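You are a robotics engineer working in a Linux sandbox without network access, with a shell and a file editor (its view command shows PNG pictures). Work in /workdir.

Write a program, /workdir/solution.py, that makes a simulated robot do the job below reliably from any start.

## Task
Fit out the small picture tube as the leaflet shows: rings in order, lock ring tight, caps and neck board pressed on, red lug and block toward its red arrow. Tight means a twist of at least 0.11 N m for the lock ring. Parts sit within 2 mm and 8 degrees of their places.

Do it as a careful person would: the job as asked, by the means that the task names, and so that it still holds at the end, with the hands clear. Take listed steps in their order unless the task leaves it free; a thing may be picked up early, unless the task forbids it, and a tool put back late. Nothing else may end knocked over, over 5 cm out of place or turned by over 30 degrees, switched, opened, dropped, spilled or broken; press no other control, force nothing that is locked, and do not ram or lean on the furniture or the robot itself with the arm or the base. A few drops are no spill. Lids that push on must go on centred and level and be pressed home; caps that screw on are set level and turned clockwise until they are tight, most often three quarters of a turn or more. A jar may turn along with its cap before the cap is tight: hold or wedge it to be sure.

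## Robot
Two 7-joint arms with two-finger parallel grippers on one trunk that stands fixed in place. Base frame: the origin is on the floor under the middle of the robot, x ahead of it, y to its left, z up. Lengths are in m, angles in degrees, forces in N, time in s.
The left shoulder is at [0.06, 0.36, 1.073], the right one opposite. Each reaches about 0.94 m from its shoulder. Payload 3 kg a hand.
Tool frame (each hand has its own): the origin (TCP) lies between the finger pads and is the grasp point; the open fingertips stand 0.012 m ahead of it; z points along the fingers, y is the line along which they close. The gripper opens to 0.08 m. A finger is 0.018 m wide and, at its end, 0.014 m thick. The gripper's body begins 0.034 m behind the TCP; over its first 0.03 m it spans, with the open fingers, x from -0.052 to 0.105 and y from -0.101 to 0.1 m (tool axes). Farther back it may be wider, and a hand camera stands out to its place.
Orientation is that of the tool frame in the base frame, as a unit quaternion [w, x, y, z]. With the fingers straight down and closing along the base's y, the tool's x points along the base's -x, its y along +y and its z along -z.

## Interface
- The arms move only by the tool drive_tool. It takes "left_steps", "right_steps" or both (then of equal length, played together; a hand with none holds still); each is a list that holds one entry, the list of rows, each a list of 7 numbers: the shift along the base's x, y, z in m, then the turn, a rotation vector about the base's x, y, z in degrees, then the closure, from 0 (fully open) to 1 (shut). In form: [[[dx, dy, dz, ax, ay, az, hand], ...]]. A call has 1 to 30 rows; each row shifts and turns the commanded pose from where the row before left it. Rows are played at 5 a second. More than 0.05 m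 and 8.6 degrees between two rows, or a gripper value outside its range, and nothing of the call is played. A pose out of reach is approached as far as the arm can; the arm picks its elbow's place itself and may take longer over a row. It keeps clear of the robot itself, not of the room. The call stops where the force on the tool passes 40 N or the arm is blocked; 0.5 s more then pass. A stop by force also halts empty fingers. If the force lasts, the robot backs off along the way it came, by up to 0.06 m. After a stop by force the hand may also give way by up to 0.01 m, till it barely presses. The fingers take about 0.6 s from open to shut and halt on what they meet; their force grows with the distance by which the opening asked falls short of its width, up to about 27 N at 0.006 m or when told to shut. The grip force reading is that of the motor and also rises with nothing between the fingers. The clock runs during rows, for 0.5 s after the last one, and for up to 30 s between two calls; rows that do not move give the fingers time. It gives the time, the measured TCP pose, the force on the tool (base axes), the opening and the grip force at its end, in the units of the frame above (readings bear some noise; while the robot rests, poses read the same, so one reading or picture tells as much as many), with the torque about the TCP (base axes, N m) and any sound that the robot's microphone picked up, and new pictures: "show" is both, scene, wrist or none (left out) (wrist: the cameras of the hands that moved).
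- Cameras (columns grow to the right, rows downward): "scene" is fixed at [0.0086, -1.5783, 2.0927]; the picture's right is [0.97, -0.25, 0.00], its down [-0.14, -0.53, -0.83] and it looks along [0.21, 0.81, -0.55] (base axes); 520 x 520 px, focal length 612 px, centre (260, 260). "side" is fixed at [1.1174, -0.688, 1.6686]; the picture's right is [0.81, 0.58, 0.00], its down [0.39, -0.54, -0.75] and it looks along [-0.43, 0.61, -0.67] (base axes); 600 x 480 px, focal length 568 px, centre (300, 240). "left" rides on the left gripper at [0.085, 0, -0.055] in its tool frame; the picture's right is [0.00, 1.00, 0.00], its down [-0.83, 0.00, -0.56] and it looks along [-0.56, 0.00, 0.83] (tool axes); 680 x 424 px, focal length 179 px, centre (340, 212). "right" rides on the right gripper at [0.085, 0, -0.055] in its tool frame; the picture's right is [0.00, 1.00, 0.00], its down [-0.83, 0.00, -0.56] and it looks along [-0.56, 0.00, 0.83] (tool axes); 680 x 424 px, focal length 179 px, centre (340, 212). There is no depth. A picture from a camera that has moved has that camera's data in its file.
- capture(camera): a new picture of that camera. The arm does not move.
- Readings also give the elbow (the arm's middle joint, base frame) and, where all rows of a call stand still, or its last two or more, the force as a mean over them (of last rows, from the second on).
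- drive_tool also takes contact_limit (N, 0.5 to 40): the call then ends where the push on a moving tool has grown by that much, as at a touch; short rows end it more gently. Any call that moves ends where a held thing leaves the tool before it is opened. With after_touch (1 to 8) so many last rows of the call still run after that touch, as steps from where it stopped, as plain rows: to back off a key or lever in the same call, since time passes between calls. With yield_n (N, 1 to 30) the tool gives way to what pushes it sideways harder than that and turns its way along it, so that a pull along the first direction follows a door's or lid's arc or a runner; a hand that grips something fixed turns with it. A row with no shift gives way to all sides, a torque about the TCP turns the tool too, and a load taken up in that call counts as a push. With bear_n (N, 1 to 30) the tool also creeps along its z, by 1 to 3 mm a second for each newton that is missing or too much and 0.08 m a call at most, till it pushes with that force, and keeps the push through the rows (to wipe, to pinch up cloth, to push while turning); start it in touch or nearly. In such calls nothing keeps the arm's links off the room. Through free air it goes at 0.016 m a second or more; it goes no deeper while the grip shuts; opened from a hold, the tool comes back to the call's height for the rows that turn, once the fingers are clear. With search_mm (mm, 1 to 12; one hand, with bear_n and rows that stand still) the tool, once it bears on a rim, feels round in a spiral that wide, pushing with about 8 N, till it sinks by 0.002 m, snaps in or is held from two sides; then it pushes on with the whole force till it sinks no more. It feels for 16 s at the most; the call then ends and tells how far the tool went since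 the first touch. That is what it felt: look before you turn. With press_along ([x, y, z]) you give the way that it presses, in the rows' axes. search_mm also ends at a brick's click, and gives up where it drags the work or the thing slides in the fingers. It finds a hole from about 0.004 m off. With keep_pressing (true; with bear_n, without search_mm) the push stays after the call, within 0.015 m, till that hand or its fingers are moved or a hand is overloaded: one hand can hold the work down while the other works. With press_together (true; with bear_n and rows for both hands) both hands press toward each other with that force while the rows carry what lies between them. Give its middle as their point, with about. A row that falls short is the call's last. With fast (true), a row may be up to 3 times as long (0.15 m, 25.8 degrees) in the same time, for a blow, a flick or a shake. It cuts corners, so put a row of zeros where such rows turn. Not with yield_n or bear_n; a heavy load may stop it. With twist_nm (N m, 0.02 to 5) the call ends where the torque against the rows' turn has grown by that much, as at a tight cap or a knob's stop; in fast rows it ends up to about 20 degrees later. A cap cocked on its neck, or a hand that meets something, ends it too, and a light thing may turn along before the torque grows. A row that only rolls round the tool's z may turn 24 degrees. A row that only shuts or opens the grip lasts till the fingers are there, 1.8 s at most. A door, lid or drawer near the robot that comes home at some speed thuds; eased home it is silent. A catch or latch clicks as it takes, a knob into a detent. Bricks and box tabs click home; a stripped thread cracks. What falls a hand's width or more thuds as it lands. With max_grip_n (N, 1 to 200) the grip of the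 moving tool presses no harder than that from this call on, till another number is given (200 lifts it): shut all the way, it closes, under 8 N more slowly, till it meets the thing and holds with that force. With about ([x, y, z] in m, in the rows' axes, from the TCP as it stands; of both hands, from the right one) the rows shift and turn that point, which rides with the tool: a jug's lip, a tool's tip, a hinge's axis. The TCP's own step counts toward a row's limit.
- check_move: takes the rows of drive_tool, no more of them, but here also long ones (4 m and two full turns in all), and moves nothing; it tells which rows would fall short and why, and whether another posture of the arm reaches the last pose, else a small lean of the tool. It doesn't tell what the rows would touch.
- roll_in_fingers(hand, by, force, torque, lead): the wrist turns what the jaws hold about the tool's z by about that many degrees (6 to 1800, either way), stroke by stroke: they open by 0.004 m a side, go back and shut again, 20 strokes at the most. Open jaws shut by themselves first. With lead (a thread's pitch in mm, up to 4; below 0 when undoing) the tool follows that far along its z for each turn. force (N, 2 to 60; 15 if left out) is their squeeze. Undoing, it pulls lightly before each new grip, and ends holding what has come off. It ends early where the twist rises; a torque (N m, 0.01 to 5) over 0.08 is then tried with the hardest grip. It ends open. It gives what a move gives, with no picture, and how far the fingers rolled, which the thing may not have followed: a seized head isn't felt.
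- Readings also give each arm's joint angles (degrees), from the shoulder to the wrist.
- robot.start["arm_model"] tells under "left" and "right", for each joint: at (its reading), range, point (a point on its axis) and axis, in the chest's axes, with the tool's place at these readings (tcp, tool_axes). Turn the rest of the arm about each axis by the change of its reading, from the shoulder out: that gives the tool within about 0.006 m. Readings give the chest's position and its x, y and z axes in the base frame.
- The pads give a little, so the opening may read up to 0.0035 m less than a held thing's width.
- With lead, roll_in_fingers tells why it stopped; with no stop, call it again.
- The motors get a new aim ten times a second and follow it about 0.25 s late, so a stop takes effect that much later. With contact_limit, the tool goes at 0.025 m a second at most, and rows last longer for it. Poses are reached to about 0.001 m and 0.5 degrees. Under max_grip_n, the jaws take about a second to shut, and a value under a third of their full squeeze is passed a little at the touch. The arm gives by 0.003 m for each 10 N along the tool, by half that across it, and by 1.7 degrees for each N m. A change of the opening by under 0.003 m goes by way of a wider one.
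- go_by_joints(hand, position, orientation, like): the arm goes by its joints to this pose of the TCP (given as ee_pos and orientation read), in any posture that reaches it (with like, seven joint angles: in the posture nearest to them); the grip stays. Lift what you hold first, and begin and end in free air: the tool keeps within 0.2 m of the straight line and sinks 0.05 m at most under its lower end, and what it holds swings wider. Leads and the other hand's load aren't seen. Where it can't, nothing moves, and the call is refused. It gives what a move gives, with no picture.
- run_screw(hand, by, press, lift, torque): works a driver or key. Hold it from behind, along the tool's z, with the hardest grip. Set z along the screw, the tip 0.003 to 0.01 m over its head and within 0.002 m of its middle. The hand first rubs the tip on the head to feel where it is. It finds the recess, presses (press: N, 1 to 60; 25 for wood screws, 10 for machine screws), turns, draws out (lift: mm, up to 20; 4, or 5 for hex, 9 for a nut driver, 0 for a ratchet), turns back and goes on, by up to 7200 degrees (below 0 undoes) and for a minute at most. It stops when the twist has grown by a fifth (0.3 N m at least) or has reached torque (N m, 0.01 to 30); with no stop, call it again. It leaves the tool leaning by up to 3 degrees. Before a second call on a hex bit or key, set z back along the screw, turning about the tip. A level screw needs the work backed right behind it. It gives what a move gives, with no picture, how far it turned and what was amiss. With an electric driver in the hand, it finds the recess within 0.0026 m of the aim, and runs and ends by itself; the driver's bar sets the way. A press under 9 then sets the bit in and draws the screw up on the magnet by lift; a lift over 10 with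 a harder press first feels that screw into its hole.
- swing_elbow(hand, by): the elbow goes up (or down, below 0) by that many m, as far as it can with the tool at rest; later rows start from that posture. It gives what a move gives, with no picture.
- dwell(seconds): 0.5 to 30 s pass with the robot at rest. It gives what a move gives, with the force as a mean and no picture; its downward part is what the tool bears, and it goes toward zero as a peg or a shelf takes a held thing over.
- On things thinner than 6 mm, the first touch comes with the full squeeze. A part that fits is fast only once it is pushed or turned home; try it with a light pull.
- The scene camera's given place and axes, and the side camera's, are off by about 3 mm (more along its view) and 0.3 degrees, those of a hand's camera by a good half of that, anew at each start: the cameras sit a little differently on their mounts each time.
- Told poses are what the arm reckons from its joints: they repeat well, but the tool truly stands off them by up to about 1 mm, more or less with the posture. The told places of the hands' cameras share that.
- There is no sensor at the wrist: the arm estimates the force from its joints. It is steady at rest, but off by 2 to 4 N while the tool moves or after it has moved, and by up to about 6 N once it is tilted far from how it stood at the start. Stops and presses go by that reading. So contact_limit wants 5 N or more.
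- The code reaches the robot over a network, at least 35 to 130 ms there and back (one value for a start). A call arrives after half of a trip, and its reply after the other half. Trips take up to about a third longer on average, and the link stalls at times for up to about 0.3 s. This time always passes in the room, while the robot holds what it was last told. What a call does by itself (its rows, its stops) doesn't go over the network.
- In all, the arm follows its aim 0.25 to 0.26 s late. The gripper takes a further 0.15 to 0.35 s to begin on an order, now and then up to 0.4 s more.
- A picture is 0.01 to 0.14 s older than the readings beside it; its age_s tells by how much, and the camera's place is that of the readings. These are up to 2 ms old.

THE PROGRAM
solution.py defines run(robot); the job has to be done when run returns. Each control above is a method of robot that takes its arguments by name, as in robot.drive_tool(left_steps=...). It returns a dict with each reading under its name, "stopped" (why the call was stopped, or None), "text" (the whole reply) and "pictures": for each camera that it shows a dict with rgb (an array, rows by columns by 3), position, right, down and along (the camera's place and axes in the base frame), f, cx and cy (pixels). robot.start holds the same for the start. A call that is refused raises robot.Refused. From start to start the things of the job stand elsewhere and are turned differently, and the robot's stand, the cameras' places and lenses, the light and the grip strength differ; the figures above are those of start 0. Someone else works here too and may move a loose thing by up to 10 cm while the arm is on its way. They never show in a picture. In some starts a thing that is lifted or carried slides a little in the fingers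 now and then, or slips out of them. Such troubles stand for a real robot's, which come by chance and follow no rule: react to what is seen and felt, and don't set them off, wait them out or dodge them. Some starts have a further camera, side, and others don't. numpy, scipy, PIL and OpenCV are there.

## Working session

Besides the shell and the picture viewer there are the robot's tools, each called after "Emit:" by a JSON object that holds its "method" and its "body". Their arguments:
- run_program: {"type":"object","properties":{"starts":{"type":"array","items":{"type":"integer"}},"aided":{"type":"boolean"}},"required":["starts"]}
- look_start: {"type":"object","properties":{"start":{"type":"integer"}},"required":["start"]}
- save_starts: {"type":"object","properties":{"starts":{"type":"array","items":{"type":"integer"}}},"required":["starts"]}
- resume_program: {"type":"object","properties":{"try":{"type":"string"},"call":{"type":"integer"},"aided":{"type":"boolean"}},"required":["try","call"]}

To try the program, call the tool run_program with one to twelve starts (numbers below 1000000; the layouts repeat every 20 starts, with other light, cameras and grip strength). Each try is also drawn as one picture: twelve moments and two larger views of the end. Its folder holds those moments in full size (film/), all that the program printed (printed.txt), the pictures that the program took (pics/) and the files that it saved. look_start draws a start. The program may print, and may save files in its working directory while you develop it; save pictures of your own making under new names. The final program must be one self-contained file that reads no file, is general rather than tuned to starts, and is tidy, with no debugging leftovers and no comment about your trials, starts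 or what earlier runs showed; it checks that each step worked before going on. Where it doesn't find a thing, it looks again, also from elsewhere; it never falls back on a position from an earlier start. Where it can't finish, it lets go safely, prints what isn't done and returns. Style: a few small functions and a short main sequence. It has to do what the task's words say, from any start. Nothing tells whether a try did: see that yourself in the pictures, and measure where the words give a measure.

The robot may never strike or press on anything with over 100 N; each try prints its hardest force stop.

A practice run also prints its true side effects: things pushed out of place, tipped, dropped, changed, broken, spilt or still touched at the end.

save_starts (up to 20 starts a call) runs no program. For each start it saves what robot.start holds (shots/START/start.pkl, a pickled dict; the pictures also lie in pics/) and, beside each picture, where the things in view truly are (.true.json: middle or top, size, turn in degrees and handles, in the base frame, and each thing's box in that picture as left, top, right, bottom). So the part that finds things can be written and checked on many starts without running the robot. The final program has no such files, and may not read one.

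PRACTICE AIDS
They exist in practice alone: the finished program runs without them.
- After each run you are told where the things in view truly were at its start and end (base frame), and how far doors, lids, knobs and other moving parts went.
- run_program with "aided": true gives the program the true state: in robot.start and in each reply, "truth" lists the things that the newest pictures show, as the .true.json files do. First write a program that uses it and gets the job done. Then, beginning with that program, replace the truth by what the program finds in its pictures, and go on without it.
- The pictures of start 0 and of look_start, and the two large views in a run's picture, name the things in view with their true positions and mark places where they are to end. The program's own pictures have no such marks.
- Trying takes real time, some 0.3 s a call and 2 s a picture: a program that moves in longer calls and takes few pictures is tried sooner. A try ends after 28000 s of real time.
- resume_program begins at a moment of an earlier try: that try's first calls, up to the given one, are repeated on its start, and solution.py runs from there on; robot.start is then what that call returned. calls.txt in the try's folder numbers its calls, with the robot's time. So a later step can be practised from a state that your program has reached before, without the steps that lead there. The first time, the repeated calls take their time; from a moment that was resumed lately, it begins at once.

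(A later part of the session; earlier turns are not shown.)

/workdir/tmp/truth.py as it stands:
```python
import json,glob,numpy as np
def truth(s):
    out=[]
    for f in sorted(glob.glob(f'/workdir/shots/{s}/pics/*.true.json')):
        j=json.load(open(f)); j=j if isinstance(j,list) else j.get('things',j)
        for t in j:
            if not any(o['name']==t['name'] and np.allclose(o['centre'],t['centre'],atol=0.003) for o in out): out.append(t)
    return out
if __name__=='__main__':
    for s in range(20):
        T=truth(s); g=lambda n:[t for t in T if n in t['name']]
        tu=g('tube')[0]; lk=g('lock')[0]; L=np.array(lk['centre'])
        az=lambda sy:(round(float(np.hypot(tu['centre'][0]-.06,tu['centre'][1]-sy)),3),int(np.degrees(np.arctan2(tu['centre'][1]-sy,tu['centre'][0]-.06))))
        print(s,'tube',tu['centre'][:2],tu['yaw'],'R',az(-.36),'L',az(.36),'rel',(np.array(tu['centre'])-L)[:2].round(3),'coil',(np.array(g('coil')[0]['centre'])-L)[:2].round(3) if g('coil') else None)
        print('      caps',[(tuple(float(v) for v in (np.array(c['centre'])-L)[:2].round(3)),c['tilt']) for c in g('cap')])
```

```bash
cd /workdir; cat src/e_plan.py src/f_job.py
```

```text
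# ---------------------------------------------------------------- planning

SOLIDS = {  # upright blocks: x, y, half length, half width, corner radius, height
    "tube": [(0, 0, 0.137, 0.113, 0, 0.030), (0, 0, 0.08, 0.056, 0.03, 0.068), (0, 0, 0.05, 0.03, 0.04, 0.088),
             (0, 0, 0, 0, 0.06, 0.110), (0, 0, 0, 0, 0.035, 0.135), (0, 0, 0, 0, 0.011, 0.262),
             *[(x, y, 0, 0, 0.008, 0.080) for x, y, _ in POSTS]],
    "coil": [block for s in (-1, 1) for block in ((0.119 * s, 0, 0.006, 0.012, 0, 0.026),
                                                  (0.118 * s, 0, 0, 0.094, 0.004, 0.008),
                                                  (0, 0.094 * s, 0.118, 0, 0.004, 0.008))],
    "yoke": [(0, 0, 0, 0, 0.05, 0.025), (0, 0, 0, 0, 0.03, 0.058), (0, 0, 0, 0, 0.014, 0.095)],
    "board": [(0, 0, 0.028, 0.028, 0, 0.017), (0, 0, 0.015, 0.006, 0, 0.029)],
    "cap": [(0, 0, 0, 0, 0.009, 0.017)],
    "peg": [(0, 0, 0, 0, 0.013, 0.004), (0, 0, 0, 0, 0.017, 0)],
    **{colour: [(0, 0, 0, 0, 0.021, 0.005)] + [(0, 0, 0.029, 0.003, 0, 0.005)] * (colour in HUES) for colour in RINGS},
    "tray": [(-0.007, -0.036, 0.110, 0.134, 0, 0)],
    "table": [(0, 0, 2, 2, 0, 0)],
    "leaflet": [(1 + 0.65 * z, 0, 1, 2, 0, z + 0.06) for z in np.arange(0, 0.25, 0.04)],
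    "clutter": [(0, -1, 2, 1, 0, 0.06), (0, -1, 2, 1, 0, 0.2)],
}
PEEK, FINGER_ROOM, MOST_EFFORT = 0.012, 0.012, 20


def crowding(centres, radii, things):
    """A cost of sets of balls that grows as they come near the things."""
    cost = 0
    for thing in things:
        local = np.float32((centres - thing.pose[:3]) @ turned(level(thing.pose)))
        weight = 0.03 if thing.kind in ("leaflet", "clutter") else 1
        for x, y, half_x, half_y, corner, height in SOLIDS[thing.kind]:
            beside = np.hypot(*(np.maximum(abs(local[..., axis] - middle) - half, 0)
                                for axis, middle, half in ((0, x, half_x), (1, y, half_y)))) - corner
            distance = np.hypot(np.maximum(beside, 0), np.maximum(local[..., 2] - height, 0)) - radii
            cost = cost + weight * (np.maximum(1 - distance / 0.01, 0) ** 3).sum(-1)
    return cost


def arm_balls(hand, poses, gap):
    """Centres and radii of balls that fill the hand and the forearm at poses, wherever the arm puts its elbow."""
    balls, slope = hand_balls(gap), 1.87 - 2.3 * hand.stretch(poses)
    forearms = [hand.forearm(poses, slope, swivel + 0.04 * hand.side) for swivel in (-0.17, 0, 0.17)]
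    return np.concatenate([on_tool(balls[:, :3], poses), *forearms], 1), np.r_[balls[:, 3], [0.06] * 12]


def effort(job, hand, poses, gap, without=None, lead_in=(0, 0)):
    """A cost of coming down to poses: 1 or less is easy. Poses like those at which a step went wrong cost more."""
    descent = [poses, backed(poses, PEEK, 0.035), *(hand.in_reach(moved(poses, up=up)) for up in (0.08, 0.16))]
    cost = np.max([crowding(*arm_balls(hand, stage, gap), job.things(without)) for stage in descent], 0)
    for mishap in job.mishaps:
        cost = cost + 4 * np.exp(-((wrap(poses - mishap) / (0.06, 0.06, 0.06, 30, 15)) ** 2).sum(1))
    return cost + np.maximum(hand.strain(poses), hand.strain(backed(poses, *lead_in)))


def hold_at(height, pitch, yaw=0, inset=(0, 0, 0), x=0):
    """The hold that has the part's point (x, 0, height) at inset in the tool frame."""
    pose = np.array([0, 0, 0, yaw, pitch], float)
    return moved(pose, np.array([x, 0, height]) - on_tool(inset, pose)[0])


ALL_ROUND, HALF_TURN = range(0, 360, 15), (0, 180)
PAST_TABS = lattice(HALF_TURN, np.arange(-45, 50, 7.5)).sum(1)
TIPS, VERY_TIPS = (-0.002, 0, 0.008), (0, 0, 0.012)
STRAY_HOLDS = [(0, hold_at(-0.002, 0, inset=VERY_TIPS)), (1, hold_at(-0.002, -35, inset=(-0.009, 0, 0.012)))]
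GRIPS = {  # holds with a cost each, turns of the part that change nothing, width between the fingers
    "coil": ([(0, hold_at(0.022, 10, x=-0.119)), (1, hold_at(0.022, 0, x=-0.119))], HALF_TURN, 0.024),
    "cap": ([(abs(pitch + 30) / 200, hold_at(0.012, pitch, inset=TIPS)) for pitch in (-44, -37, -30, -15, 0, 15, 26)],
            ALL_ROUND, 0.016),
    "cap to tip": ([(0, hold_at(0.009, -45, 180, TIPS)), (0.5, hold_at(0.009, 20, 0, TIPS))], [0], 0.016),
    "cap to move": ([(100 * abs(x), hold_at(0.009, pitch, yaw, TIPS, x))
                     for pitch in (-40, -20, 0, 20) for yaw in HALF_TURN for x in (-0.004, 0, 0.004)]
                    + [(0.5, hold_at(0.0095, 0, yaw, VERY_TIPS)) for yaw in (90, 270)], [0], 0.016),
    "stray ring": (STRAY_HOLDS, PAST_TABS, 0.042),
    "stray ring by its tabs": ([(cost + 1, hold) for cost, hold in STRAY_HOLDS], PAST_TABS + 90, 0.056),
    "yoke": ([(0, hold_at(0.080, -45, yaw)) for yaw in ALL_ROUND], [0], 0.028),
    "board": ([(abs(pitch) / 100, hold_at(0.032, pitch, yaw)) for yaw in (90, 270) for pitch in (-25, -15, 0, 15, 25)],
              [0], 0.030),
    **{colour: ([(0, hold_at(0.0015, -40, inset=TIPS))], PAST_TABS, 0.042) for colour in RINGS},
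    "black": ([(0, hold_at(0.008, -45, inset=(-0.004, 0, 0.008)))], ALL_ROUND, 0.043),
}


def stance(part, turn):
    """The pose that holds on the part refer to; only those on a ring lean with it."""
    lean = part.pose[4] * np.cos(np.radians(turn)) if part.kind in RINGS else 0
    return np.array([*part.pose[:3], part.pose[3] + turn, lean])


def plan(job, part, targets, grip=None, lead_in=(0, 0)):
    """The easiest way to carry a part to one of the target poses, which it nears from lead_in: so far back and up."""
    holds, turns, width = GRIPS[grip or part.kind]
    turns = HALF_TURN if part.kind in RINGS and part.pose[4] else turns
    sources, gap = np.array([stance(part, turn) for turn in turns]), width + FINGER_ROOM
    ways = []
    for hand, (cost, hold) in itertools.product(job.hands, holds):
        taking = effort(job, hand, combined(sources, hold), gap, part)
        putting = effort(job, hand, combined(targets, hold), gap, part, lead_in)
        ways.append(SimpleNamespace(cost=cost + taking.min() + putting.min(), taking=taking.min(),
                                    part=part, hand=hand, grip=grip, hold=hold, width=width,
                                    turn=turns[taking.argmin()], target=targets[putting.argmin()]))
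    return easiest(ways)


def easiest(ways):
    return min(ways, key=lambda way: way.cost)


def plan_tightening(job):
    """A stroke of one hand round the neck, and a stop: a pose of the other hand in the way of the yoke's lug."""
    rings = all_round(job.on_tube(LOCK_GRIP), 10)
    swings = np.repeat(np.arange(0, 310, 10), 3)
    stops = np.array([combined(moved(job.on_tube(LUG_TOP), yaw=job.lug + 62 - swing),
                               hold_at(0, pitch, inset=(-0.009, 0, 0.012), x=-0.047))
                      for swing, pitch in zip(swings, itertools.cycle((40, 50, 60)))])
    ways = []
    for hand, pitch in itertools.product(job.hands, (-45, 45)):
        hold, helper = hold_at(0, pitch, inset=(0.004 * np.sign(pitch), 0, 0.008)), job.other(hand)
        poses = combined(rings, hold)
        (centres, radii), (others, sizes) = arm_balls(hand, poses, 0.055), arm_balls(helper, stops, 0)
        room = np.array([(np.linalg.norm(balls[:, None] - others[:, None], axis=-1) - radii[:, None] - sizes).min((1, 2))
                         for balls in centres])
        cost = (effort(job, hand, poses, 0.055)[:, None] + effort(job, helper, stops, 0) + swings / 400
                + np.maximum(3 - room / 0.015, 0) ** 3)
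        for first, steps in itertools.product(range(len(rings)), range(3, 11)):
            total = cost[np.arange(first - steps, first + 1)].max(0) + 10 / steps
            ways.append(SimpleNamespace(cost=total.min(), hand=hand, hold=hold, target=rings[first], sweep=10 * steps,
                                        stop=stops[total.argmin()], swing=swings[total.argmin()]))
    return easiest(ways)


# ---------------------------------------------------------------- finding and carrying parts

class Job:
    """The hands, the part that is being carried and what is known of the things on the table."""

    def __init__(self, robot):
        self.hands = [Hand(robot, "left"), Hand(robot, "right")]
        self.tube, self.tray, self.parts, self.surroundings = None, None, [], []
        self.way, self.last_way, self.mishaps = None, None, []
        self.lug, self.free_thread = 0, FREE_THREAD

    def loose(self, kind):
        return [part for part in self.parts if part.kind == kind and not part.fitted]

    def rings(self, fitted=False):
        return [part for part in self.parts if part.kind in RINGS and part.fitted == fitted]

    def things(self, without=None):
        """What the hands have to keep clear of."""
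        left_out = [without, *self.rings(fitted=True)]
        return [thing for thing in self.parts + self.surroundings if thing not in left_out]

    def pegs(self):
        return [thing for thing in self.surroundings if thing.kind == "peg"]

    def bare_strip(self):
        """Places on the part of the rings' tray that has no pegs."""
        places = placed(lattice(np.linspace(-0.07, 0.05, 5), [-0.13], [0]), self.tray.pose)
        return [np.r_[place[:2], BOARD, 0, 0] for place in places]

    def other(self, hand):
        return self.hands[hand is self.hands[0]]

    def on_tube(self, height, place=(0, 0, 0)):
        return np.array([*placed(place, self.tube.pose)[0, :2], height, self.tube.pose[3], 0])

    def move_tube(self, pose):
        for part in self.parts:
            if part.fitted:
                part.pose = combined(pose, seen_from(self.tube.pose, part.pose))
        self.tube.pose = pose


class Thing:
    """Something on the table."""

    def __init__(self, kind, pose=(0, 0, 0, 0, 0)):
        self.kind, self.pose, self.fitted, self.disturbed = kind, np.array(pose, float), False, False


def with_camera_at(place, yaw, pitch):
    pose = np.array([0, 0, 0, yaw, pitch], float)
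    return moved(pose, place - on_tool(CAMERA, pose)[0])


def overlook(job, place, hand=None):
    """A view straight down on the place, from above everything."""
    hand = hand or min(job.hands, key=lambda hand: np.linalg.norm(hand.shoulder[:2] - place[:2]))
    job.other(hand).park()
    hand.closure = 0
    hand.travel(with_camera_at((*place[:2], 1.32), heading(place[:2] - hand.shoulder[:2]) + 180 + 20 * hand.side, -34))
    return hand.look()


def find(job, parts, near, radius):
    """Gives the parts their rough poses; what isn't near the expected place is looked for all over the table."""
    lookouts = [(near[:2] + shift, near[:2], radius) for shift in ((-0.04, 0), (-0.12, 0.1), (-0.12, -0.1))]
    lookouts += [(place, place + (0.1, 0), 0.25) for place in lattice((0.5, 0.68), (0.15, -0.15, 0.45))]
    missing = list(parts)
    for place, middle, reach in lookouts:
        view = overlook(job, place)
        for part in list(missing):
            pose = spot_part(view, part.kind, middle, reach, [other for other in job.parts if other not in missing])
            if pose is not None:
                part.pose = pose
                missing.remove(part)
        if not missing:
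            return
    raise Trouble("not found: " + ", ".join(part.kind for part in missing))


def measure_tube(job):
    """Takes the tube's exact pose from right above its neck, and gives that view."""
    probe = Thing("tube", job.tube.pose)
    for _ in range(3):
        view, rough = overlook(job, probe.pose), probe.pose
        pose, _ = search(colour_score([view], LOOKS["tube"][0]), rough, (0.024, 0.024, 0, 12, 0), (0.004, 0.004, 1, 4, 1))
        probe.pose, score = search(edge_score([view], EDGES["tube"]), pose, (0.006, 0.006, 0, 6, 0), (0.001, 0.001, 1, 1, 1))
        debug_fit("tube", "tube", probe.pose, score)  #dbg
        if score < 0.2:
            probe.pose = spot_part(view, "tube", rough, 0.15, [])
            if probe.pose is None:
                break
            probe.pose[3] = rough[3] + wrap(probe.pose[3] - rough[3], 180)
        elif np.linalg.norm((probe.pose - rough)[:2]) < 0.012:
            job.move_tube(probe.pose)
            return view
    raise Trouble("the tube's pose is unclear")


def find_tube(job):
    """The red arrow tells the tube's two sides apart."""
    job.tube = Thing("tube")
    job.parts = [job.tube]
    find(job, [job.tube], np.array([0.68, 0.15]), 0.3)
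    view = measure_tube(job)
    job.tube.pose, score = max((best_yaw([view], ARROW, moved(job.tube.pose, yaw=turn), 0) for turn in HALF_TURN),
                               key=lambda fit: fit[1])
    log("arrow", score)  #dbg
    if score < 0.1:
        raise Trouble("the red arrow isn't to be seen")


def survey(job):
    """Finds the tube and all the parts; beyond them the hands keep away, for unknown things stand there."""
    find_tube(job)
    for kinds, side in ((RING_ORDER + ["cap"] * 4, -0.28), (["yoke", "coil", "board"], 0.3)):
        job.parts += map(Thing, kinds)
        find(job, job.parts[-len(kinds):], job.tube.pose[:2] + (0, side), 0.3)
    rings = np.array([ring.pose for ring in job.rings()])
    rows = [wrap(heading(one - other), 90) for one, other in itertools.combinations(rings, 2) if apart(one, other) < 0.08]
    job.tray = Thing("tray", (*np.median(rings[:, :2], 0), BOARD - 0.005, np.median(rows), 0))
    right = min(rings[:, 1].min() - 0.19, *(cap.pose[1] - 0.035 for cap in job.loose("cap")))
    job.surroundings = [Thing("table", (0, 0, TABLE - 0.005, 0, 0)), job.tray, *(Thing("peg", ring) for ring in rings),
                        Thing("clutter", (0, right, TABLE, 0, 0)), Thing("leaflet", (rings[:, 0].max() + 0.1, 0, TABLE, 0, 0))]
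    log("tray", job.tray.pose)  #dbg


def approach(job, hand, pose):
    """Takes the empty hand to the pose: straight if that is near and clear, else over the top."""
    change = hand.unwound(pose) - hand.aim
    crowd = crowding(*arm_balls(hand, between(hand.aim, hand.aim + change, 0.02, 5), 0.08), job.things())
    near = np.linalg.norm(change[:2]) < 0.2 and abs(change[3]) < 100
    (hand.go if near and crowd.max() < max(crowd[0], crowd[-1]) + 0.1 else hand.travel)(pose)


def look_from(job, way, places):
    """A view of the way's part from the easiest of the places."""
    hand, grasp = way.hand, grasp_pose(way)
    job.other(hand).park()
    hand.closure = 0
    poses = np.array([with_camera_at(place, grasp[3] + turn, pitch) for place in places
                      for turn in range(-180, 180, 30) for pitch in (-18, -36)])
    sight, down = way.part.pose[:3] - on_tool(CAMERA, poses)[:, 0], on_tool(CAMERA_DOWN, poses)[:, 0] - poses[:, :3]
    hidden = (unit(sight) * down).sum(1) > 0.3
    cost = effort(job, hand, poses, 0.08) + 20 * hidden + abs(hand.roll(poses) - hand.roll(grasp)) / 200
    approach(job, hand, poses[cost.argmin()])
    return hand.look()


def grasp_pose(way):
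    return combined(stance(way.part, way.turn), way.hold)


def on_peg(ring):
    return abs(ring.pose[2] - RING_REST) < 0.005 and not ring.pose[4]


def on_strip(job, cap):
    return min(apart(cap.pose, place) for place in job.bare_strip()) < 0.025


def face_mouth(job, way):
    """Turns a lying cap's yaw toward its mouth, the darker of its two ends."""
    cap, ends = way.part, []
    for turn in HALF_TURN:
        pose = moved(level(cap.pose), yaw=turn)
        view = look_from(job, way, placed(lattice([0.1], (-0.03, 0.03), [0.17]), pose))
        ends.append(shade(view, pose, (0.0085, 0, 0.010), (0, 0, 0.016)))
    log("mouth", ends)  #dbg
    cap.pose[3] += 180 * (ends[1] < ends[0])


def inspect_ring(job, way, views, score):
    """Completes a ring's pose: one that may be off its peg is looked at from all round, and the tabs nearby are found."""
    ring = way.part
    ring.disturbed |= score < 0.3 or not on_peg(ring) or min(apart(peg.pose, ring.pose) for peg in job.pegs()) > 0.008
    if ring.disturbed:
        views = [look_from(job, way, [place]) for place in circle(0.06, ring.pose[2] + 0.15, 3, *ring.pose[:2])]
        ring.pose, score = fit_stray(views, ring.kind, ring.pose)
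    if on_peg(ring):
        ring.pose[2] = RING_REST
    for other in job.rings() if ring.disturbed else [ring]:
        if other.kind in HUES and not other.pose[4] and apart(other.pose, ring.pose) < 0.07:
            other.pose, _ = best_yaw(views, [(other.kind, TABS, TABS[:, [1, 0, 2]])], other.pose, 90)
    return score


VIEWPOINTS = {"coil": circle(0.05, 0.3, 6), "yoke": circle(0.05, 0.25, 6), "cap": lattice((-0.03, 0.03), (-0.08, 0.08), [0.17])}


def examine(job, way):
    """Looks at the part from above and from just over the grasp, and tells whether it is there."""
    hand, part, grasp = way.hand, way.part, grasp_pose(way)
    places = placed(VIEWPOINTS.get(part.kind, circle(0.05, 0.19, 6)), np.r_[part.pose[:3], grasp[3], 0])
    views = [look_from(job, way, places)]
    rough = spot_part(views[0], part.kind, part.pose, 0.025, [other for other in job.parts if other is not part])
    if rough is None:
        return False
    approach(job, hand, moved(grasp, up=0.04))
    views.append(hand.look())
    yaw = rough[3] if part.kind in ("coil", "board") else part.pose[3]
    part.pose, score = refine(views, part.kind, np.array([*rough[:3], yaw, 0]))
    if part.kind in RINGS:
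        score = inspect_ring(job, way, views, score)
    return score > (0.35 if part.kind == "cap" else 0.2)


def lies_as_before(part, before):
    """Writes the part's pose in the form that is nearest to the earlier one, and tells whether the two agree."""
    is_round = part.kind in ("cap", "grey", "black") and part.pose[4] in (0, 180)
    turn = wrap(part.pose[3] - before[3], 1 if is_round else 360 if part.kind in ("yoke", "board") else 180)
    leaning = part.kind in RINGS and part.pose[4] != 0
    if leaning:
        part.pose[4] *= np.cos(np.radians(part.pose[3] - before[3] - turn))
    part.pose[3] = before[3] + turn
    return np.all(abs(part.pose - before) < (0.015, 0.015, 0.005 if part.kind in RINGS else 0.009, 30 if leaning else 15, 10))


def settle_on_way(job, choose):
    """The way that choose gives, once its part has been seen to lie as that way assumes."""
    for _ in range(6):
        way = choose()
        part, before = way.part, way.part.pose
        log("way", part.kind, way.grip, way.hand.name, "%.1f" % way.cost, grasp_pose(way), combined(way.target, way.hold))  #dbg
        if way.cost > MOST_EFFORT:
            find(job, [part], part.pose, 0.13)
            raise Trouble("no hand gets at the part safely")
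        if not examine(job, way):
            find(job, [part], part.pose, 0.13)
        elif not lies_as_before(part, before):
            if part.kind == "cap" and part.pose[4] == 90 and on_strip(job, part):
                face_mouth(job, way)
        elif effort(job, way.hand, grasp_pose(way)[None], way.width + FINGER_ROOM, part)[0] < 1.5 * way.taking + 1:
            return way
    raise Trouble("the part doesn't stay where it was seen")


def take(job, choose):
    """Picks a part up, in the way that choose gives."""
    way = settle_on_way(job, choose)
    hand, grasp = way.hand, grasp_pose(way)
    hand.closure = 1 - (way.width + FINGER_ROOM) / 0.08
    hand.settle(moved(grasp, up=0.028))
    way.part.disturbed = True
    if hand.feel(grasp) and hand.feel(grasp) and hand.pose[2] > grasp[2] + 0.005:
        raise Trouble("the fingers came down on something")
    hand.grip(0, force=6 if way.grip and way.part.kind in RINGS else 200)
    job.way = job.last_way = way
    log("took", hand.pose - hand.unwound(grasp), hand.read("finger_gap"))  #dbg
    check_grip(way)
    hand.drive(between(hand.aim, moved(hand.aim, up=0.025), 0.01))
    return way


def check_grip(way):
    if not min(way.width - 0.006, 0.036) < way.hand.read("finger_gap") < way.width + 0.003:
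        raise Trouble("the part isn't in the fingers as it should be")


def carry(way, pose):
    """Takes the held part over the top, till the tool is at the pose."""
    way.hand.travel(pose, way.hold[2] + 0.012)
    check_grip(way)


def release(job, fitted=True):
    """Opens the fingers round the carried part, which stays at its target, and lifts them off it."""
    way, job.way = job.way, None
    way.hand.grip(way.width + FINGER_ROOM)
    way.part.pose, way.part.fitted = way.target, fitted
    way.hand.go(moved(way.hand.aim, up=0.025))


def set_down(job, pose):
    """Sets the carried part down loose, with the tool at the pose."""
    way = job.way
    if apart(way.hand.aim, pose) > 0.04 or abs(wrap(way.hand.aim[3] - pose[3])) > 20:
        carry(way, moved(pose, up=0.025))
    way.hand.settle(moved(pose, up=0.025))
    if way.hand.feel(pose):
        way.hand.feel(pose)
    release(job, fitted=False)


def let_go(job):
    """Sets a part that is still in the fingers back where it came from, and frees both hands."""
    way = job.way
    if way and way.hand.holds():
        way.target = way.part.pose
        set_down(job, grasp_pose(way))
    job.way = None
    for hand in job.hands:
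        hand.grip(min(hand.read("finger_gap") + FINGER_ROOM, 0.08))
        hand.park()


def start_afresh(job):
    """Frees the hands, and sees where the tube is and where a part that has left the fingers lies."""
    way = job.way
    for ring in job.rings():
        ring.disturbed |= any(apart(hand.pose, ring.pose) < 0.15 for hand in job.hands)
    lost_at = way.hand.pose if way and not way.hand.holds() else None
    if lost_at is not None and way.part.kind in RINGS and apart(lost_at, job.tube.pose) < 0.012:
        release(job)
        lost_at = None
    let_go(job)
    if job.surroundings:
        measure_tube(job)
    if lost_at is not None:
        find(job, [way.part], lost_at, 0.15)
```

```bash
cd /workdir; cat src/g_steps.py src/h_main.py; cat mk.sh; cat dev/debug.py
```

```text
# ---------------------------------------------------------------- the steps

def sight_neck(job, view):
    """Corrects the tube's place by where the view shows the top of its neck and, once it is on, the yoke's rim."""
    cues, edges = (NECK_TOP_CUES, NECK_RIM) if job.loose("yoke") else (YOKE_RIM_CUES, NECK_RIM + YOKE_RIM)
    pose, match = search(colour_score([view], cues), job.tube.pose, (0.01, 0.01, 0, 0, 0), (0.002, 0.002, 1, 1, 1))
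    pose, score = search(edge_score([view], edges), pose, (0.002, 0.002, 0, 0, 0), (0.001, 0.001, 1, 1, 1))
    debug_fit("neck %s %.2f" % ((pose - job.tube.pose)[:2], match), "tube", pose, score)  #dbg
    if match + score < 0.55:
        raise Trouble("the neck isn't where it was")
    job.move_tube(pose)


def look_past(way, target, distance):
    """A view with the held part that far short of the target, so that the camera sees past it."""
    hand, pose = way.hand, backed(combined(target, way.hold), distance)
    if np.linalg.norm((pose - hand.aim)[:2]) > distance + 0.015:
        carry(way, pose)
    hand.go(np.r_[hand.aim[:2], pose[2:]], pose)
    return hand.look()


def snap_on(way, rise, force):
    """Lowers the held part from that far over its target, presses it home, and tells whether it snapped."""
    hand, seat = way.hand, combined(way.target, way.hold)
    hand.settle(moved(seat, up=rise))
    hand.feel(seat, 5)
    log("down", hand.pose - hand.unwound(seat), hand.read("ft_force"))  #dbg
    snapped = "snap" in hand.reply["text"] or hand.press(force)
    log("pressed", snapped, hand.pose - hand.unwound(seat), hand.read("ft_force"))  #dbg
    return snapped


def sight_held(way, view, span, least):
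    """Corrects the hold by how the view shows the part in the fingers, within span of it."""
    tool, turn = way.hand.pose, way.hold * (0, 0, 0, 1, 0)
    hold = seen_from(turn, way.hold)
    edges = [(inner - hold[:3], outer - hold[:3]) for inner, outer in EDGES[way.part.kind]]
    handle, score = search(edge_score([view], edges), level(tool), span, (0.001, 0.001, 0.001, 1, 0.5))
    log("in hand", way.part.kind, handle - level(tool), "%.2f" % score)  #dbg
    if score < least:
        raise Trouble(f"the {way.part.kind} hangs askew")
    way.hold = combined(turn, seen_from(np.r_[placed(-hold[:3], handle)[0], handle[3:]], tool))


def hardest_post(job):
    return max(min(effort(job, hand, combined(all_round(job.on_tube(CAP_SEAT, post), 7.5), hold), 0.028).min()
                   for hand in job.hands for _, hold in GRIPS["cap"][0]) for post in POSTS)


def draw_nearer(job, way):
    """Slides the tube a little toward the robot, by the seated coil's handle, if that brings a far post within reach."""
    way.part.pose, way.part.fitted = way.target, True
    there, shift, before = job.tube.pose, -0.035 * turned(way.target)[:, 0], hardest_post(job)
    if before < 3 or shift[0] > -0.025:
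        return
    job.move_tube(moved(there, shift))
    loose = np.array([part.pose[:3] for part in job.parts if not part.fitted and part is not job.tube])
    log("nearer", before, hardest_post(job), crowding(loose, 0.01, [job.tube]))  #dbg
    if hardest_post(job) + crowding(loose, 0.01, [job.tube]) < before - 2:
        way.target = way.part.pose
        way.hand.drive(between(way.hand.aim, moved(way.hand.aim, shift), 0.004))
    else:
        job.move_tube(there)


def check_coil(job, coil):
    view = measure_tube(job)
    pose, score = search(edge_score([view], EDGES["coil"]), coil.pose, (0.006, 0.006, 0, 3, 6), (0.001, 0.001, 1, 1, 1))
    log("coil seated", pose - coil.pose, "%.2f" % score)  #dbg
    if score < 0.1 or np.any(abs(pose - coil.pose) > (0.004, 0.004, 0, 2, 2.5)):
        coil.fitted = False
        raise Trouble("the coil doesn't sit on all four posts")


def fit_coil(job):
    if job.loose("coil"):
        way = take(job, lambda: plan(job, job.loose("coil")[0], all_round(job.on_tube(COIL_SEAT), 180)))
        hand = way.hand
        carry(way, moved(combined(way.target, way.hold), up=0.06))
        sight_held(way, hand.look(), (0.004, 0.004, 0.006, 1, 12), 0.12)
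        seat = combined(way.target, way.hold)
        hand.settle(moved(seat, up=0.026))
        if not hand.lower(seat[2] - 0.001, 0.005):
            raise Trouble("the coil doesn't go over the pins")
        log("coil down", hand.pose - hand.unwound(seat), hand.read("ft_force"))  #dbg
        draw_nearer(job, way)
        release(job)
    check_coil(job, job.last_way.part)


def sight_pin(view, target):
    """The target pose, moved onto the dark pin that the view shows in the coil's pale eyelet."""
    expected = np.r_[target[:3], heading(view.place - target[:3]), 0]
    edges, light = edge_score([view], PIN_EDGES), np.log(view.rgb.mean(2) + 7)

    def score(poses):
        eyelet, pin = (np.median(view.read(light, placed(points, poses)), 1) for points in (EYELET_TOP, PIN_SHAFT))
        return edges(poses) + 0.1 * np.nan_to_num(np.tanh(3 * (eyelet - pin))) - 2000 * ((poses - expected) ** 2).sum(1)
    pose, best = search(score, expected, (0.005, 0.005, 0, 0, 0), (0.001, 0.001, 1, 1, 1))
    log("pin", (pose - target)[:2], "%.2f" % best)  #dbg
    if best < 0.22:
        raise Trouble("the post isn't where it was")
    return np.r_[pose[:3], target[3:]]


def easiest_places(job, cap, hands, holds):
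    """The free poses on the tray's bare strip that the holds get at most easily, and their cost."""
    poses = np.vstack([all_round(place) for place in job.bare_strip()])
    costs = np.min([effort(job, hand, combined(poses, hold), 0.028, cap) for hand in hands for hold in holds], 0)
    costs += [50 * any(apart(pose, part.pose) < 0.035 for part in job.parts if part is not cap) for pose in poses]
    return poses[costs < costs.min() + 0.2], costs.min()


def plan_lying(job, cap):
    """A way to stand a cap up, or first to lay it on the tray's bare strip so that this is easy."""
    way = plan(job, cap, level(cap.pose)[None], "cap to tip")
    poses, cost = easiest_places(job, cap, job.hands, [hold for _, hold in GRIPS["cap to tip"][0]])
    return way if on_strip(job, cap) and way.cost < 2 * cost + 3 else plan(job, cap, poses, "cap to move")


def next_cap(job):
    """The next move of a cap: one that lies is stood up, and one that no hand can take to a post goes onto a peg."""
    caps = job.loose("cap")
    for cap in caps:
        if cap.pose[4]:
            return plan_lying(job, cap)
    posts = [job.on_tube(CAP_SEAT, post) for post in POSTS]
    posts = [post for post in posts if all(np.linalg.norm((post - part.pose)[:3]) > 0.03 for part in job.parts)]
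    ways = [[plan(job, cap, all_round(post, 7.5)) for post in posts] for cap in caps]
    pairings = [[row[k] for row, k in zip(ways, order)] for order in itertools.permutations(range(len(posts)))]
    way = easiest(min(pairings, key=lambda pairs: sum(way.cost for way in pairs)))
    if way.cost > 6 and way.part.pose[2] < PEG_TOP:
        middle = min(job.pegs(), key=lambda peg: max(apart(peg.pose, hand.shoulder) for hand in job.hands))
        return plan(job, way.part, all_round(np.r_[middle.pose[:2], PEG_TOP, 0, 0]))
    return way


def stand_up(job, way):
    """Tips the held cap most of the way upright and lets it go; it settles on its mouth."""
    hold = hold_at(0.0125, 20 if way.hold[4] < 0 else -45, inset=TIPS)
    poses, _ = easiest_places(job, way.part, [way.hand], [hold])
    way.target = min(poses, key=lambda pose: abs(way.hand.roll(combined(pose, hold)) - way.hand.roll(way.hand.aim)))
    carry(way, moved(combined(way.target, hold), up=0.025))
    set_down(job, combined(way.target, hold))


def fit_cap(job):
    for _ in range(10):
        way = take(job, lambda: next_cap(job))
        if way.grip == "cap to tip":
            stand_up(job, way)
        elif way.target[2] != CAP_SEAT:
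            set_down(job, combined(way.target, way.hold))
        else:
            for _ in range(2):
                way.target = sight_pin(look_past(way, moved(way.target, up=0.035), PEEK), way.target)
                if snap_on(way, 0.018, 24):
                    return release(job)
            break
    raise Trouble("the cap didn't snap on")


def fit_yoke(job):
    if job.loose("yoke"):
        over = NECK_TOP + 0.03
        way = take(job, lambda: plan(job, job.loose("yoke")[0], job.on_tube(YOKE_SEAT)[None], lead_in=(0.072, over - YOKE_SEAT)))
        view = look_past(way, job.on_tube(over), 0.072)
        sight_held(way, view, (0, 0, 0.028, 0, 0), 0.2)
        sight_neck(job, view)
        way.target = job.on_tube(YOKE_SEAT)
        way.hand.settle(combined(job.on_tube(over), way.hold))
        if not way.hand.lower(YOKE_SEAT + way.hold[2] - 0.003, 0.008):
            raise Trouble("the yoke doesn't go down the neck")
        log("yoke down", way.hand.pose - way.hand.unwound(combined(way.target, way.hold)), way.hand.read("ft_force"))  #dbg
        release(job)
    sight_lug(job)


def ways_for_ring(job, ring, height):
    """Ways to bring a ring to the neck or, if it is off its peg, back onto a free one first."""
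    if on_peg(ring):
        return [plan(job, ring, all_round(job.on_tube(height)), lead_in=(0, OVER_NECK - height))]
    others = [other.pose for other in job.rings() if other is not ring]
    free = [peg.pose for peg in job.pegs() if all(apart(other, peg.pose) > 0.03 for other in others)]
    peg = min(free, key=lambda peg: apart(peg, ring.pose), default=None)
    if peg is None:
        raise Trouble("no peg is free")
    return [plan(job, ring, all_round(peg), grip) for grip in ("stray ring", "stray ring by its tabs")]


def take_ring(job, colour, height):
    for _ in range(4):
        way = take(job, lambda: easiest([way for ring in job.loose(colour) for way in ways_for_ring(job, ring, height)]))
        if not way.grip:
            min(job.pegs(), key=lambda peg: apart(peg.pose, way.part.pose)).pose[:2] = way.part.pose[:2]
            return way
        set_down(job, combined(way.target, way.hold))
    raise Trouble("the ring doesn't go back onto its peg")


def thread_on(job, colour, height):
    """Picks a ring up and lets it go round the neck and the yoke's sleeve, at the height."""
    way = take_ring(job, colour, height)
    hand, over = way.hand, np.r_[way.target[:2], OVER_NECK, way.target[3:]]
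    view = look_past(way, over, 0)
    ring, score = search(edge_score([view], EDGES[colour]), moved(over, (hand.pose - combined(over, way.hold))[:3]),
                         (0.003, 0.002, 0, 0, 0), (0.001, 0.001, 1, 1, 1))
    log("ring in hand", (seen_from(ring, hand.pose) - way.hold)[:3], "%.2f" % score)  #dbg
    way.hold = np.r_[seen_from(ring, hand.pose)[:2], way.hold[2:]]
    sight_neck(job, view)
    way.target[:2] = job.tube.pose[:2]
    hand.settle(combined(np.r_[way.target[:2], over[2:]], way.hold))
    if not hand.lower(height + way.hold[2], SLEEVE_TOP - 0.003 - height):
        raise Trouble("the ring doesn't go onto the sleeve")
    log("ring down", hand.pose - hand.unwound(combined(way.target, way.hold)), hand.read("ft_force"))  #dbg
    release(job)


def tamp(job, way, seat):
    """Feels with the fingertips how far over its seat a ring on the neck lies."""
    hand, pose = way.hand, combined(np.r_[job.tube.pose[:2], seat, way.target[3:]], way.hold)
    pose[2] = seat + thickness(way.part.kind) + 0.015
    if apart(hand.aim, pose) > 0.02:
        hand.closure = 0
        hand.travel(moved(pose, up=0.045))
        hand.settle(moved(pose, up=0.045))
    hand.grip(0.034)
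    hand.feel(moved(pose, up=-0.002), 6, 0.003)
    log("tamped", hand.pose[2] - pose[2], hand.read("ft_force"))  #dbg
    return hand.pose[2] - pose[2]


def ease_down(way, caught_at, height):
    """Takes hold of a ring that is caught on the sleeve, and lowers it to the height."""
    hand = way.hand
    hand.go(moved(hand.aim, up=0.005))
    hand.grip(0.07)
    hand.feel(np.r_[hand.aim[:2], caught_at + way.hold[2], hand.aim[3:]])
    if hand.holds():
        hand.lower(height + way.hold[2], 0.002)
    hand.grip(0.07)
    hand.go(moved(hand.aim, up=0.025))


def fit_ring(job, place):
    """Puts on the ring that has that place in the order, and makes sure that it lies on the stack."""
    colour = RING_ORDER[place]
    seat = LOCK_REST if colour == "black" else COLLAR_TOP + place * thickness(colour)
    height = np.clip(seat + 0.009, 1.103, LOCK_REST)
    if len(job.rings(fitted=True)) == place:
        thread_on(job, colour, height)
    for _ in range(3):
        excess = tamp(job, job.last_way, seat)
        if excess < 0.005:
            return
        ease_down(job.last_way, seat + excess, height)
    raise Trouble("the ring is stuck on the sleeve")


def sight_lug(job):
    """Finds how far the yoke's lug is turned; it is looked at from its own side, where the arrow lies apart from it."""
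    for turn in (0, -70, 70, -140, 140):
        guess = moved(job.on_tube(YOKE_SEAT), yaw=job.lug + turn)
        pose, score = best_yaw([overlook(job, placed((0, -0.11, 0), guess)[0])], LUG, guess, 39)
        debug_fit("lug", "yoke", pose, score)  #dbg
        if score > 0.2:
            job.lug = wrap(pose[3] - job.tube.pose[3])
            return
    raise Trouble("the lug isn't to be seen")


def reach_lock_ring(job, way):
    """Brings the open hand down round the lock ring."""
    way.target[:2] = job.tube.pose[:2]
    pose = combined(way.target, way.hold)
    way.hand.closure = 1 - 0.055 / 0.08
    way.hand.travel(moved(pose, up=0.06))
    way.hand.settle(moved(pose, up=0.02))
    if way.hand.feel(pose, 8) and way.hand.pose[2] > pose[2] + 0.003:
        raise Trouble("the fingers don't get round the lock ring")


def orbit(way, turn):
    """Turns the hand about the neck."""
    start, way.target = way.target, moved(way.target, yaw=turn)
    if way.hand.drive(combined(between(start, way.target), way.hold)):
        raise Trouble("the hand met something")


def twist_of_stroke(job, way, turn):
    """Turns the lock ring clockwise, and gives the twist that the hand at the lug feels at the end."""
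    hand, helper = way.hand, job.other(way.hand)
    hand.grip(0)
    orbit(way, -turn)
    job.free_thread -= turn
    if hand.read("finger_gap") < 0.037:
        raise Trouble("the fingers came off the lock ring")
    loaded = helper.force()
    log("   ", turn, hand.read("ft_force"), hand.read("finger_gap"), debug_truth(hand, "lock", "yoke", "tube") if turn < 30 else "")  #dbg
    hand.grip(0.055)
    return (loaded - helper.force()) @ turned(way.stop)[:, 1] * LUG_RADIUS


def screw_down(job, way):
    """Long strokes while the thread runs free, then short ones; tells whether the twist got well over 0.11 N m."""
    first = way.target[3]
    while job.free_thread + way.swing > -400:
        turn = way.sweep if job.free_thread + way.swing > way.sweep else 20
        if first - way.target[3] + turn > way.sweep + 1:
            orbit(way, first - way.target[3])
        twist = twist_of_stroke(job, way, turn)
        log("stroke", "%.2f" % twist)  #dbg
        if twist > 0.2:
            return True
    job.free_thread = 0
    return False


def tighten(job):
    """One hand turns the lock ring; the other keeps the yoke from turning along, by its lug."""
    measure_tube(job)
    sight_lug(job)
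    sight_neck(job, overlook(job, job.tube.pose, plan_tightening(job).hand))
    way = plan_tightening(job)
    hand, helper = way.hand, job.other(way.hand)
    log("tightening", hand.name, "%.1f" % way.cost, combined(way.target, way.hold), way.sweep, way.stop, way.swing)  #dbg
    hand.park()
    helper.closure = 1
    clear = moved(way.stop, -0.025 * turned(level(way.stop))[:, 0], 0.01)
    helper.travel(clear)
    helper.settle(clear)
    helper.feel(way.stop)
    log("stop", helper.pose - helper.unwound(way.stop), helper.read("ft_force"))  #dbg
    reach_lock_ring(job, way)
    job.lug -= way.swing
    tight = screw_down(job, way)
    hand.park()
    helper.go(clear)
    if not tight:
        raise Trouble("the lock ring doesn't get tight")


def align_lug(job):
    """Turns the yoke, by its tight lock ring, till the lug points to the arrow."""
    for _ in range(5):
        measure_tube(job)
        sight_lug(job)
        if abs(job.lug) < 3:
            return
        way, turn = plan_tightening(job), -job.lug
        strokes = int(abs(turn) // way.sweep) + 1
        way.target = moved(way.target, yaw=-way.sweep / 2 - turn / strokes / 2)
        sight_neck(job, overlook(job, job.tube.pose, way.hand))
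        reach_lock_ring(job, way)
        for stroke in range(strokes):
            if stroke:
                orbit(way, -turn / strokes)
            way.hand.grip(0)
            orbit(way, turn / strokes)
            way.hand.grip(0.055)
            job.lug += turn / strokes
    raise Trouble("the lug doesn't stay toward the arrow")


def fit_board(job):
    way = take(job, lambda: plan(job, job.loose("board")[0], job.on_tube(NECK_TOP)[None], lead_in=(0.03, 0.03)))
    for _ in range(3):
        sight_neck(job, look_past(way, job.on_tube(NECK_TOP + 0.05), 0.055))
        way.target = job.on_tube(NECK_TOP - 0.014)
        if snap_on(way, 0.022, 25):
            return release(job)
    raise Trouble("the neck board didn't snap on")


# ---------------------------------------------------------------- the job

STEPS = [("finding the parts", survey), ("the coil", fit_coil), *[("a cap", fit_cap)] * 4, ("the yoke", fit_yoke),
         *[(f"a {colour} ring", partial(fit_ring, place=place)) for place, colour in enumerate(RING_ORDER)],
         ("tightening the lock ring", tighten), ("turning the lug to the arrow", align_lug), ("the neck board", fit_board)]


def attempt(job, name, step):
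    """Does a step, starting afresh after trouble, and tells whether it got done."""
    job.mishaps = []
    for _ in range(5):
        log("=====", name); DBG.tag = name  #dbg
        try:
            if job.mishaps:
                start_afresh(job)
            step(job)
            return True
        except Trouble as trouble:
            print(f"Trouble with {name}: {trouble}.")
            log("TROUBLE", name, trouble)  #dbg
            job.mishaps += [hand.pose for hand in job.hands]
    return False


def run(robot):
    job = Job(robot)
    DBG.job = job  #dbg
    to_do = list(itertools.dropwhile(lambda step: attempt(job, *step), STEPS))
    try:
        let_go(job)
    except Trouble as trouble:
        print(f"The hands may not be clear: {trouble}.")
    print("Not done: " + ", ".join(name for name, _ in to_do) + "." if to_do else "All done.")
#!/bin/bash
# mk.sh dev [extra.py] : development build;  mk.sh : final build
cd /workdir
if [ -z "$1" ]; then cat src/*.py | grep -v '#dbg' > solution.py
else shift; cat src/*.py dev/debug.py "$@" > solution.py; fi
python3 -m py_compile solution.py && wc -l solution.py


import pickle, time, os
np.set_printoptions(precision=4, suppress=True, linewidth=200)
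DBG = SimpleNamespace(truth=[], looks=[], tag="", t0=time.time(), clock=0, calls=0, joints=[])
SKIP = ('clock', 'left_', 'right_', 'chest', 'left joints', 'right joints', 'stops so far')
LOG = open("log.txt", "w")
def log(*a):
    print("[%d %.0f]" % (DBG.calls, DBG.clock), *a, file=LOG, flush=True)
def debug_look(hand, r):
    DBG.calls += 1
    DBG.truth = r.get("truth") or []
    DBG.looks.append(dict(call=DBG.calls, hand=hand.name, tag=DBG.tag, pose=hand.pose, gap=hand.read("finger_gap"), place=hand.at(hand.camera),
                          own=[hand.at(c) for c in in_view(hand.read("finger_gap"))], truth=DBG.truth))
    way = DBG.job.way
    ts = [t for t in DBG.truth if way and way.hand is hand and NAMES[way.part.kind] in t["name"]]
    if ts:
        t = min(ts, key=lambda t: np.linalg.norm(hand.pose[:3] - t["centre"]))
        pose = hand.pose * (1, 1, 1, 1, 0) - (0, 0, 0, way.hold[3], 0)
        log("inhand", ((t["centre"] - pose[:3]) @ turned(pose) + way.hold[:3]) * 1000, "tilt", t["tilt"], "yaw %.0f" % wrap(t["yaw"] - pose[3], 180), hand.read("finger_gap"))
    pickle.dump(DBG.looks, open("looks.pkl", "wb")); pickle.dump(DBG.joints, open("joints.pkl", "wb"))
def debug_reply(hand, control, arguments):
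    r = hand.reply
    DBG.clock = r["clock"]; DBG.calls += 1
    DBG.joints.append((DBG.calls, hand.name, hand.pose, hand.read("joint angles"), hand.read("elbow")))
    ex = [x.replace("the force on the tool changed by as much as was asked", "touch").split("; the commanded")[0][:200] for x in r["text"].split("\n") if not x.startswith(SKIP)]
    if control == "go_by_joints": ex.append("BY JOINTS %s -> %s" % (DBG.joints[-2][3], DBG.joints[-1][3]))
    if ex and control != "dwell": log("  >>", hand.name[0], "|".join(ex), hand.pose, hand.read("ft_force"))
NAMES = {"tube": "tube", "coil": "coil", "yoke": "yoke", "board": "neck", "cap": "cap", "grey": "spacer", "black": "lock", "purple": "magnet", "green": "magnet", "blue": "magnet"}
def debug_fit(how, kind, pose, score):
    ts = [t for t in DBG.truth if NAMES[kind] in t["name"]]
    e = ""
    if ts:
        t = min(ts, key=lambda t: np.linalg.norm(pose[:2] - t["centre"][:2]))
        e = "err %s yaw %.0f z %.3f tilt %s" % (((pose[:2] - t["centre"][:2]) * 1000).round(1), wrap(pose[3] - t["yaw"], 180), t["centre"][2], t["tilt"])
    log(how, kind, pose, "%.2f" % score, e)
def debug_fits(fits):
    log("   fits", ["%.3f/%d:%.2f" % (p[2], p[4], s) for p, s in fits])
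def debug_truth(hand, *names):
    if "truth" not in hand.robot.start: return ""
    hand.look()
    return [(t["centre"], t["yaw"]) for n in names for t in DBG.truth if n in t["name"]]
```

```bash
cd /workdir; cp -r src tmp/src_v5; cat tmp/m4.py; cat tmp/ed.py; cat tmp/p2.py; cat tmp/lg.sh
```

```text
exec(open('/workdir/tmp/off.py').read())
import re
P=[]
for run in sorted(glob.glob('/workdir/runs/0[12]*_start*')):
    try: L=looks(run); log=open(run+'/log.txt').read().split('\n')
    except Exception: continue
    for i,line in enumerate(log):
        m=re.match(r'\[(\d+) \d+\] mouth (.*)',line)
        if not m or 'own' not in L[0]: continue
        c=int(m.group(1)); s=run.split('start')[1]
        if s=='37' and c not in (414,469,511,781) or (s,c)==('36',193): continue
        ls=[l for l in L if l['call']<=c][-2:]
        f=[x for x in log[:i] if 'fine cap' in x][-1]; p=np.array(re.search(r'fine cap \[(.*?)\]',f).group(1).split(),float)
        sh=[float(x) for x in re.findall(r'(\d\.\d+)',m.group(2))]
        mouth={('41',233):0,('41',384):1,('41',489):1,('41',582):1}.get((s,c),int(sh[1]<sh[0]))
        pair=[]
        for l in ls:
            pose=level(p)
            if (l['place']-p[:3])@turned(pose)[:,0]<0: pose=moved(pose,yaw=180)
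            pair.append((mkview(l),pose))
        P.append((s,c,pair[mouth],pair[1-mouth]))
def blot(view,pose,R,z):
    END=np.vstack([circle(r*R,0,n) for r,n in ((0.25,3),(0.62,8),(1,12))])[:,[2,0,1]]+(0.0081,0,0.008)
    light=np.log(view.rgb+7)
    return -search(lambda poses:-np.nan_to_num(view.read(light,placed(END,poses)).std(1).mean(1),nan=1),pose,(0.002,0.002,z,0,0),(0.001,0.001,0.001,1,1))[1]
for R in (0.003,0.0037,0.0045):
    b=np.array([[blot(*x,R,0) for x in p[2:]] for p in P]); sh=np.array([[shade(*x,(0.0085,0,0.010),(0,0,0.016)) for x in p[2:]] for p in P])
    for name,v in (('blot',b),('blot/shade',b/sh)):
        r=np.log(v[:,0]/v[:,1]); k=np.argsort(r)[:6]; print(R,name,len(P),[(P[i][0],P[i][1],round(r[i],2)) for i in k],'median %.2f'%np.nanmedian(r))
def sub(p,old,new,count=1):
    p='/workdir/src/'+p; s=open(p).read(); assert old in s,(p,old); open(p,'w').write(s.replace(old,new,count))
def span(p,a,b,new):
    p='/workdir/src/'+p; s=open(p).read(); i=s.index(a); j=s.index(b,i) if b else len(s); open(p,'w').write(s[:i]+new+s[j:])
exec(open('/workdir/tmp/off.py').read())
from truth import truth
N=SimpleNamespace
def P(k,x,y,z,yaw=0): return Thing(k,(x,y,z,yaw,0))
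def fake(s):
    st=pickle.load(open(f'shots/{s}/start.pkl','rb')); T=truth(s); g=lambda n:[t for t in T if n in t['name']]
    job=Job(N(start=st))
    tu=g('tube')[0]; job.tube=P('tube',*tu['centre'][:2],0.9,tu['yaw'])
    co=g('coil')[0]; a=np.radians(co['yaw']); u=np.array([np.cos(a),np.sin(a)]); c=np.array(co['centre'][:2])
    coil=P('coil',*c,0.908,co['yaw']); yk=g('yoke'); yoke=P('yoke',*(c-0.042*u),0.908,yk[0]['yaw'] if yk else co['yaw']); board=P('board',*(c+0.06*u),0.908,co['yaw'])
    rings=[P('blue',*t['centre'][:2],0.918,t['yaw']) for t in g('magnet')]+[P('grey',*t['centre'][:2],0.918) for t in g('spacer')]+[P('black',*t['centre'][:2],0.918) for t in g('lock')]; L=rings[-1].pose
    caps=[P('cap',*t['centre'][:2],round(t['centre'][2]-0.008,3)) for t in g('cap')]
    job.tray=P('tray',*np.median([r.pose[:2] for r in rings],0),0.903,rings[0].pose[3])
    for cap,t in zip(caps,g('cap')):
        if t['tilt']>45:
            d=(cap.pose-job.tray.pose)[:3]@turned(job.tray.pose)+(0.007,0.036,0)
            cap.pose[3:]=job.tray.pose[3]+(90+90*np.sign(d[0]) if abs(d[0])-0.11>abs(d[1])-0.134 else -90*np.sign(d[1])),90
    job.parts=[job.tube,coil,yoke,board]+rings+caps
    job.surroundings=[P('table',0,0,0.895),job.tray,P('leaflet',L[0]+0.1,0,0.9),P('clutter',0,min(L[1]-0.19,min(c.pose[1] for c in caps)-0.035),0.9)]+[Thing('peg',r.pose) for r in rings]
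    return job
def sh(w): return '%s%.1f p%d'%(w.hand.name[0].upper(),w.cost,w.hold[4])
def done(w,f=True): w.part.pose=w.target; w.part.fitted=f
if __name__=='__main__':
  for s in eval(sys.argv[1]):
    job=fake(s); t0=time.time()
    w=plan(job,job.loose('coil')[0],all_round(job.on_tube(COIL_SEAT),180)); out=['coil '+sh(w)]
    w.hand=N(aim=np.zeros(5),drive=lambda *a:0); there=job.tube.pose; draw_nearer(job,w); out[-1]+=' pull'*bool(apart(there,job.tube.pose)>0.01)
    for _ in range(14):
        if not job.loose('cap'): break
        w=next_cap(job); out.append(sh(w)+('peg' if w.target[2]==PEG_TOP else ' %s y%d'%(w.grip[7:],w.hold[3]) if w.grip else ''))
        if w.grip=='cap to tip':
            ps,c=easiest_places(job,w.part,[w.hand],[hold_at(0.0125, 20 if w.hold[4] < 0 else -45, inset=TIPS)]); w.target=ps[0]; out[-1]+=' (%.1f)'%c
        done(w,w.target[2]==CAP_SEAT)
        if w.grip=='cap to move': w.part.pose[4]=90
    w=plan(job,job.loose('yoke')[0],job.on_tube(YOKE_SEAT)[None],lead_in=(0.072,NECK_TOP+0.03-YOKE_SEAT)); out.append('yoke '+sh(w)); done(w)
    ws=[easiest(ways_for_ring(job,r,1.103)) for r in job.rings()]
    out.append('rings '+''.join(w.hand.name[0] for w in ws)+' %.1f'%max(w.cost for w in ws))
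    for r in job.rings(): r.fitted=True
    w=plan_tightening(job)
    out.append('tight %s sweep %d swing %d'%(sh(w),w.sweep,w.swing))
    w=plan(job,job.loose('board')[0],job.on_tube(NECK_TOP)[None],lead_in=(0.03,0.03)); out.append('board '+sh(w))
    print(s,job.tube.pose[[0,1,3]].round(2),' | '.join(out),'%.0fs'%(time.time()-t0),flush=True)
#!/bin/bash
# lg.sh RUN START [grep -v pattern]
grep -v -E "${3:-spot|fits}" /workdir/runs/$(printf %03d $1)_start$2/log.txt | sed -E 's/ +/ /g; s/\[ /[/g; s/ \]/]/g; s/ \| true z//; s/(-?)0\.0+e\+00/0/g' | cut -c1-${W:-170}
```

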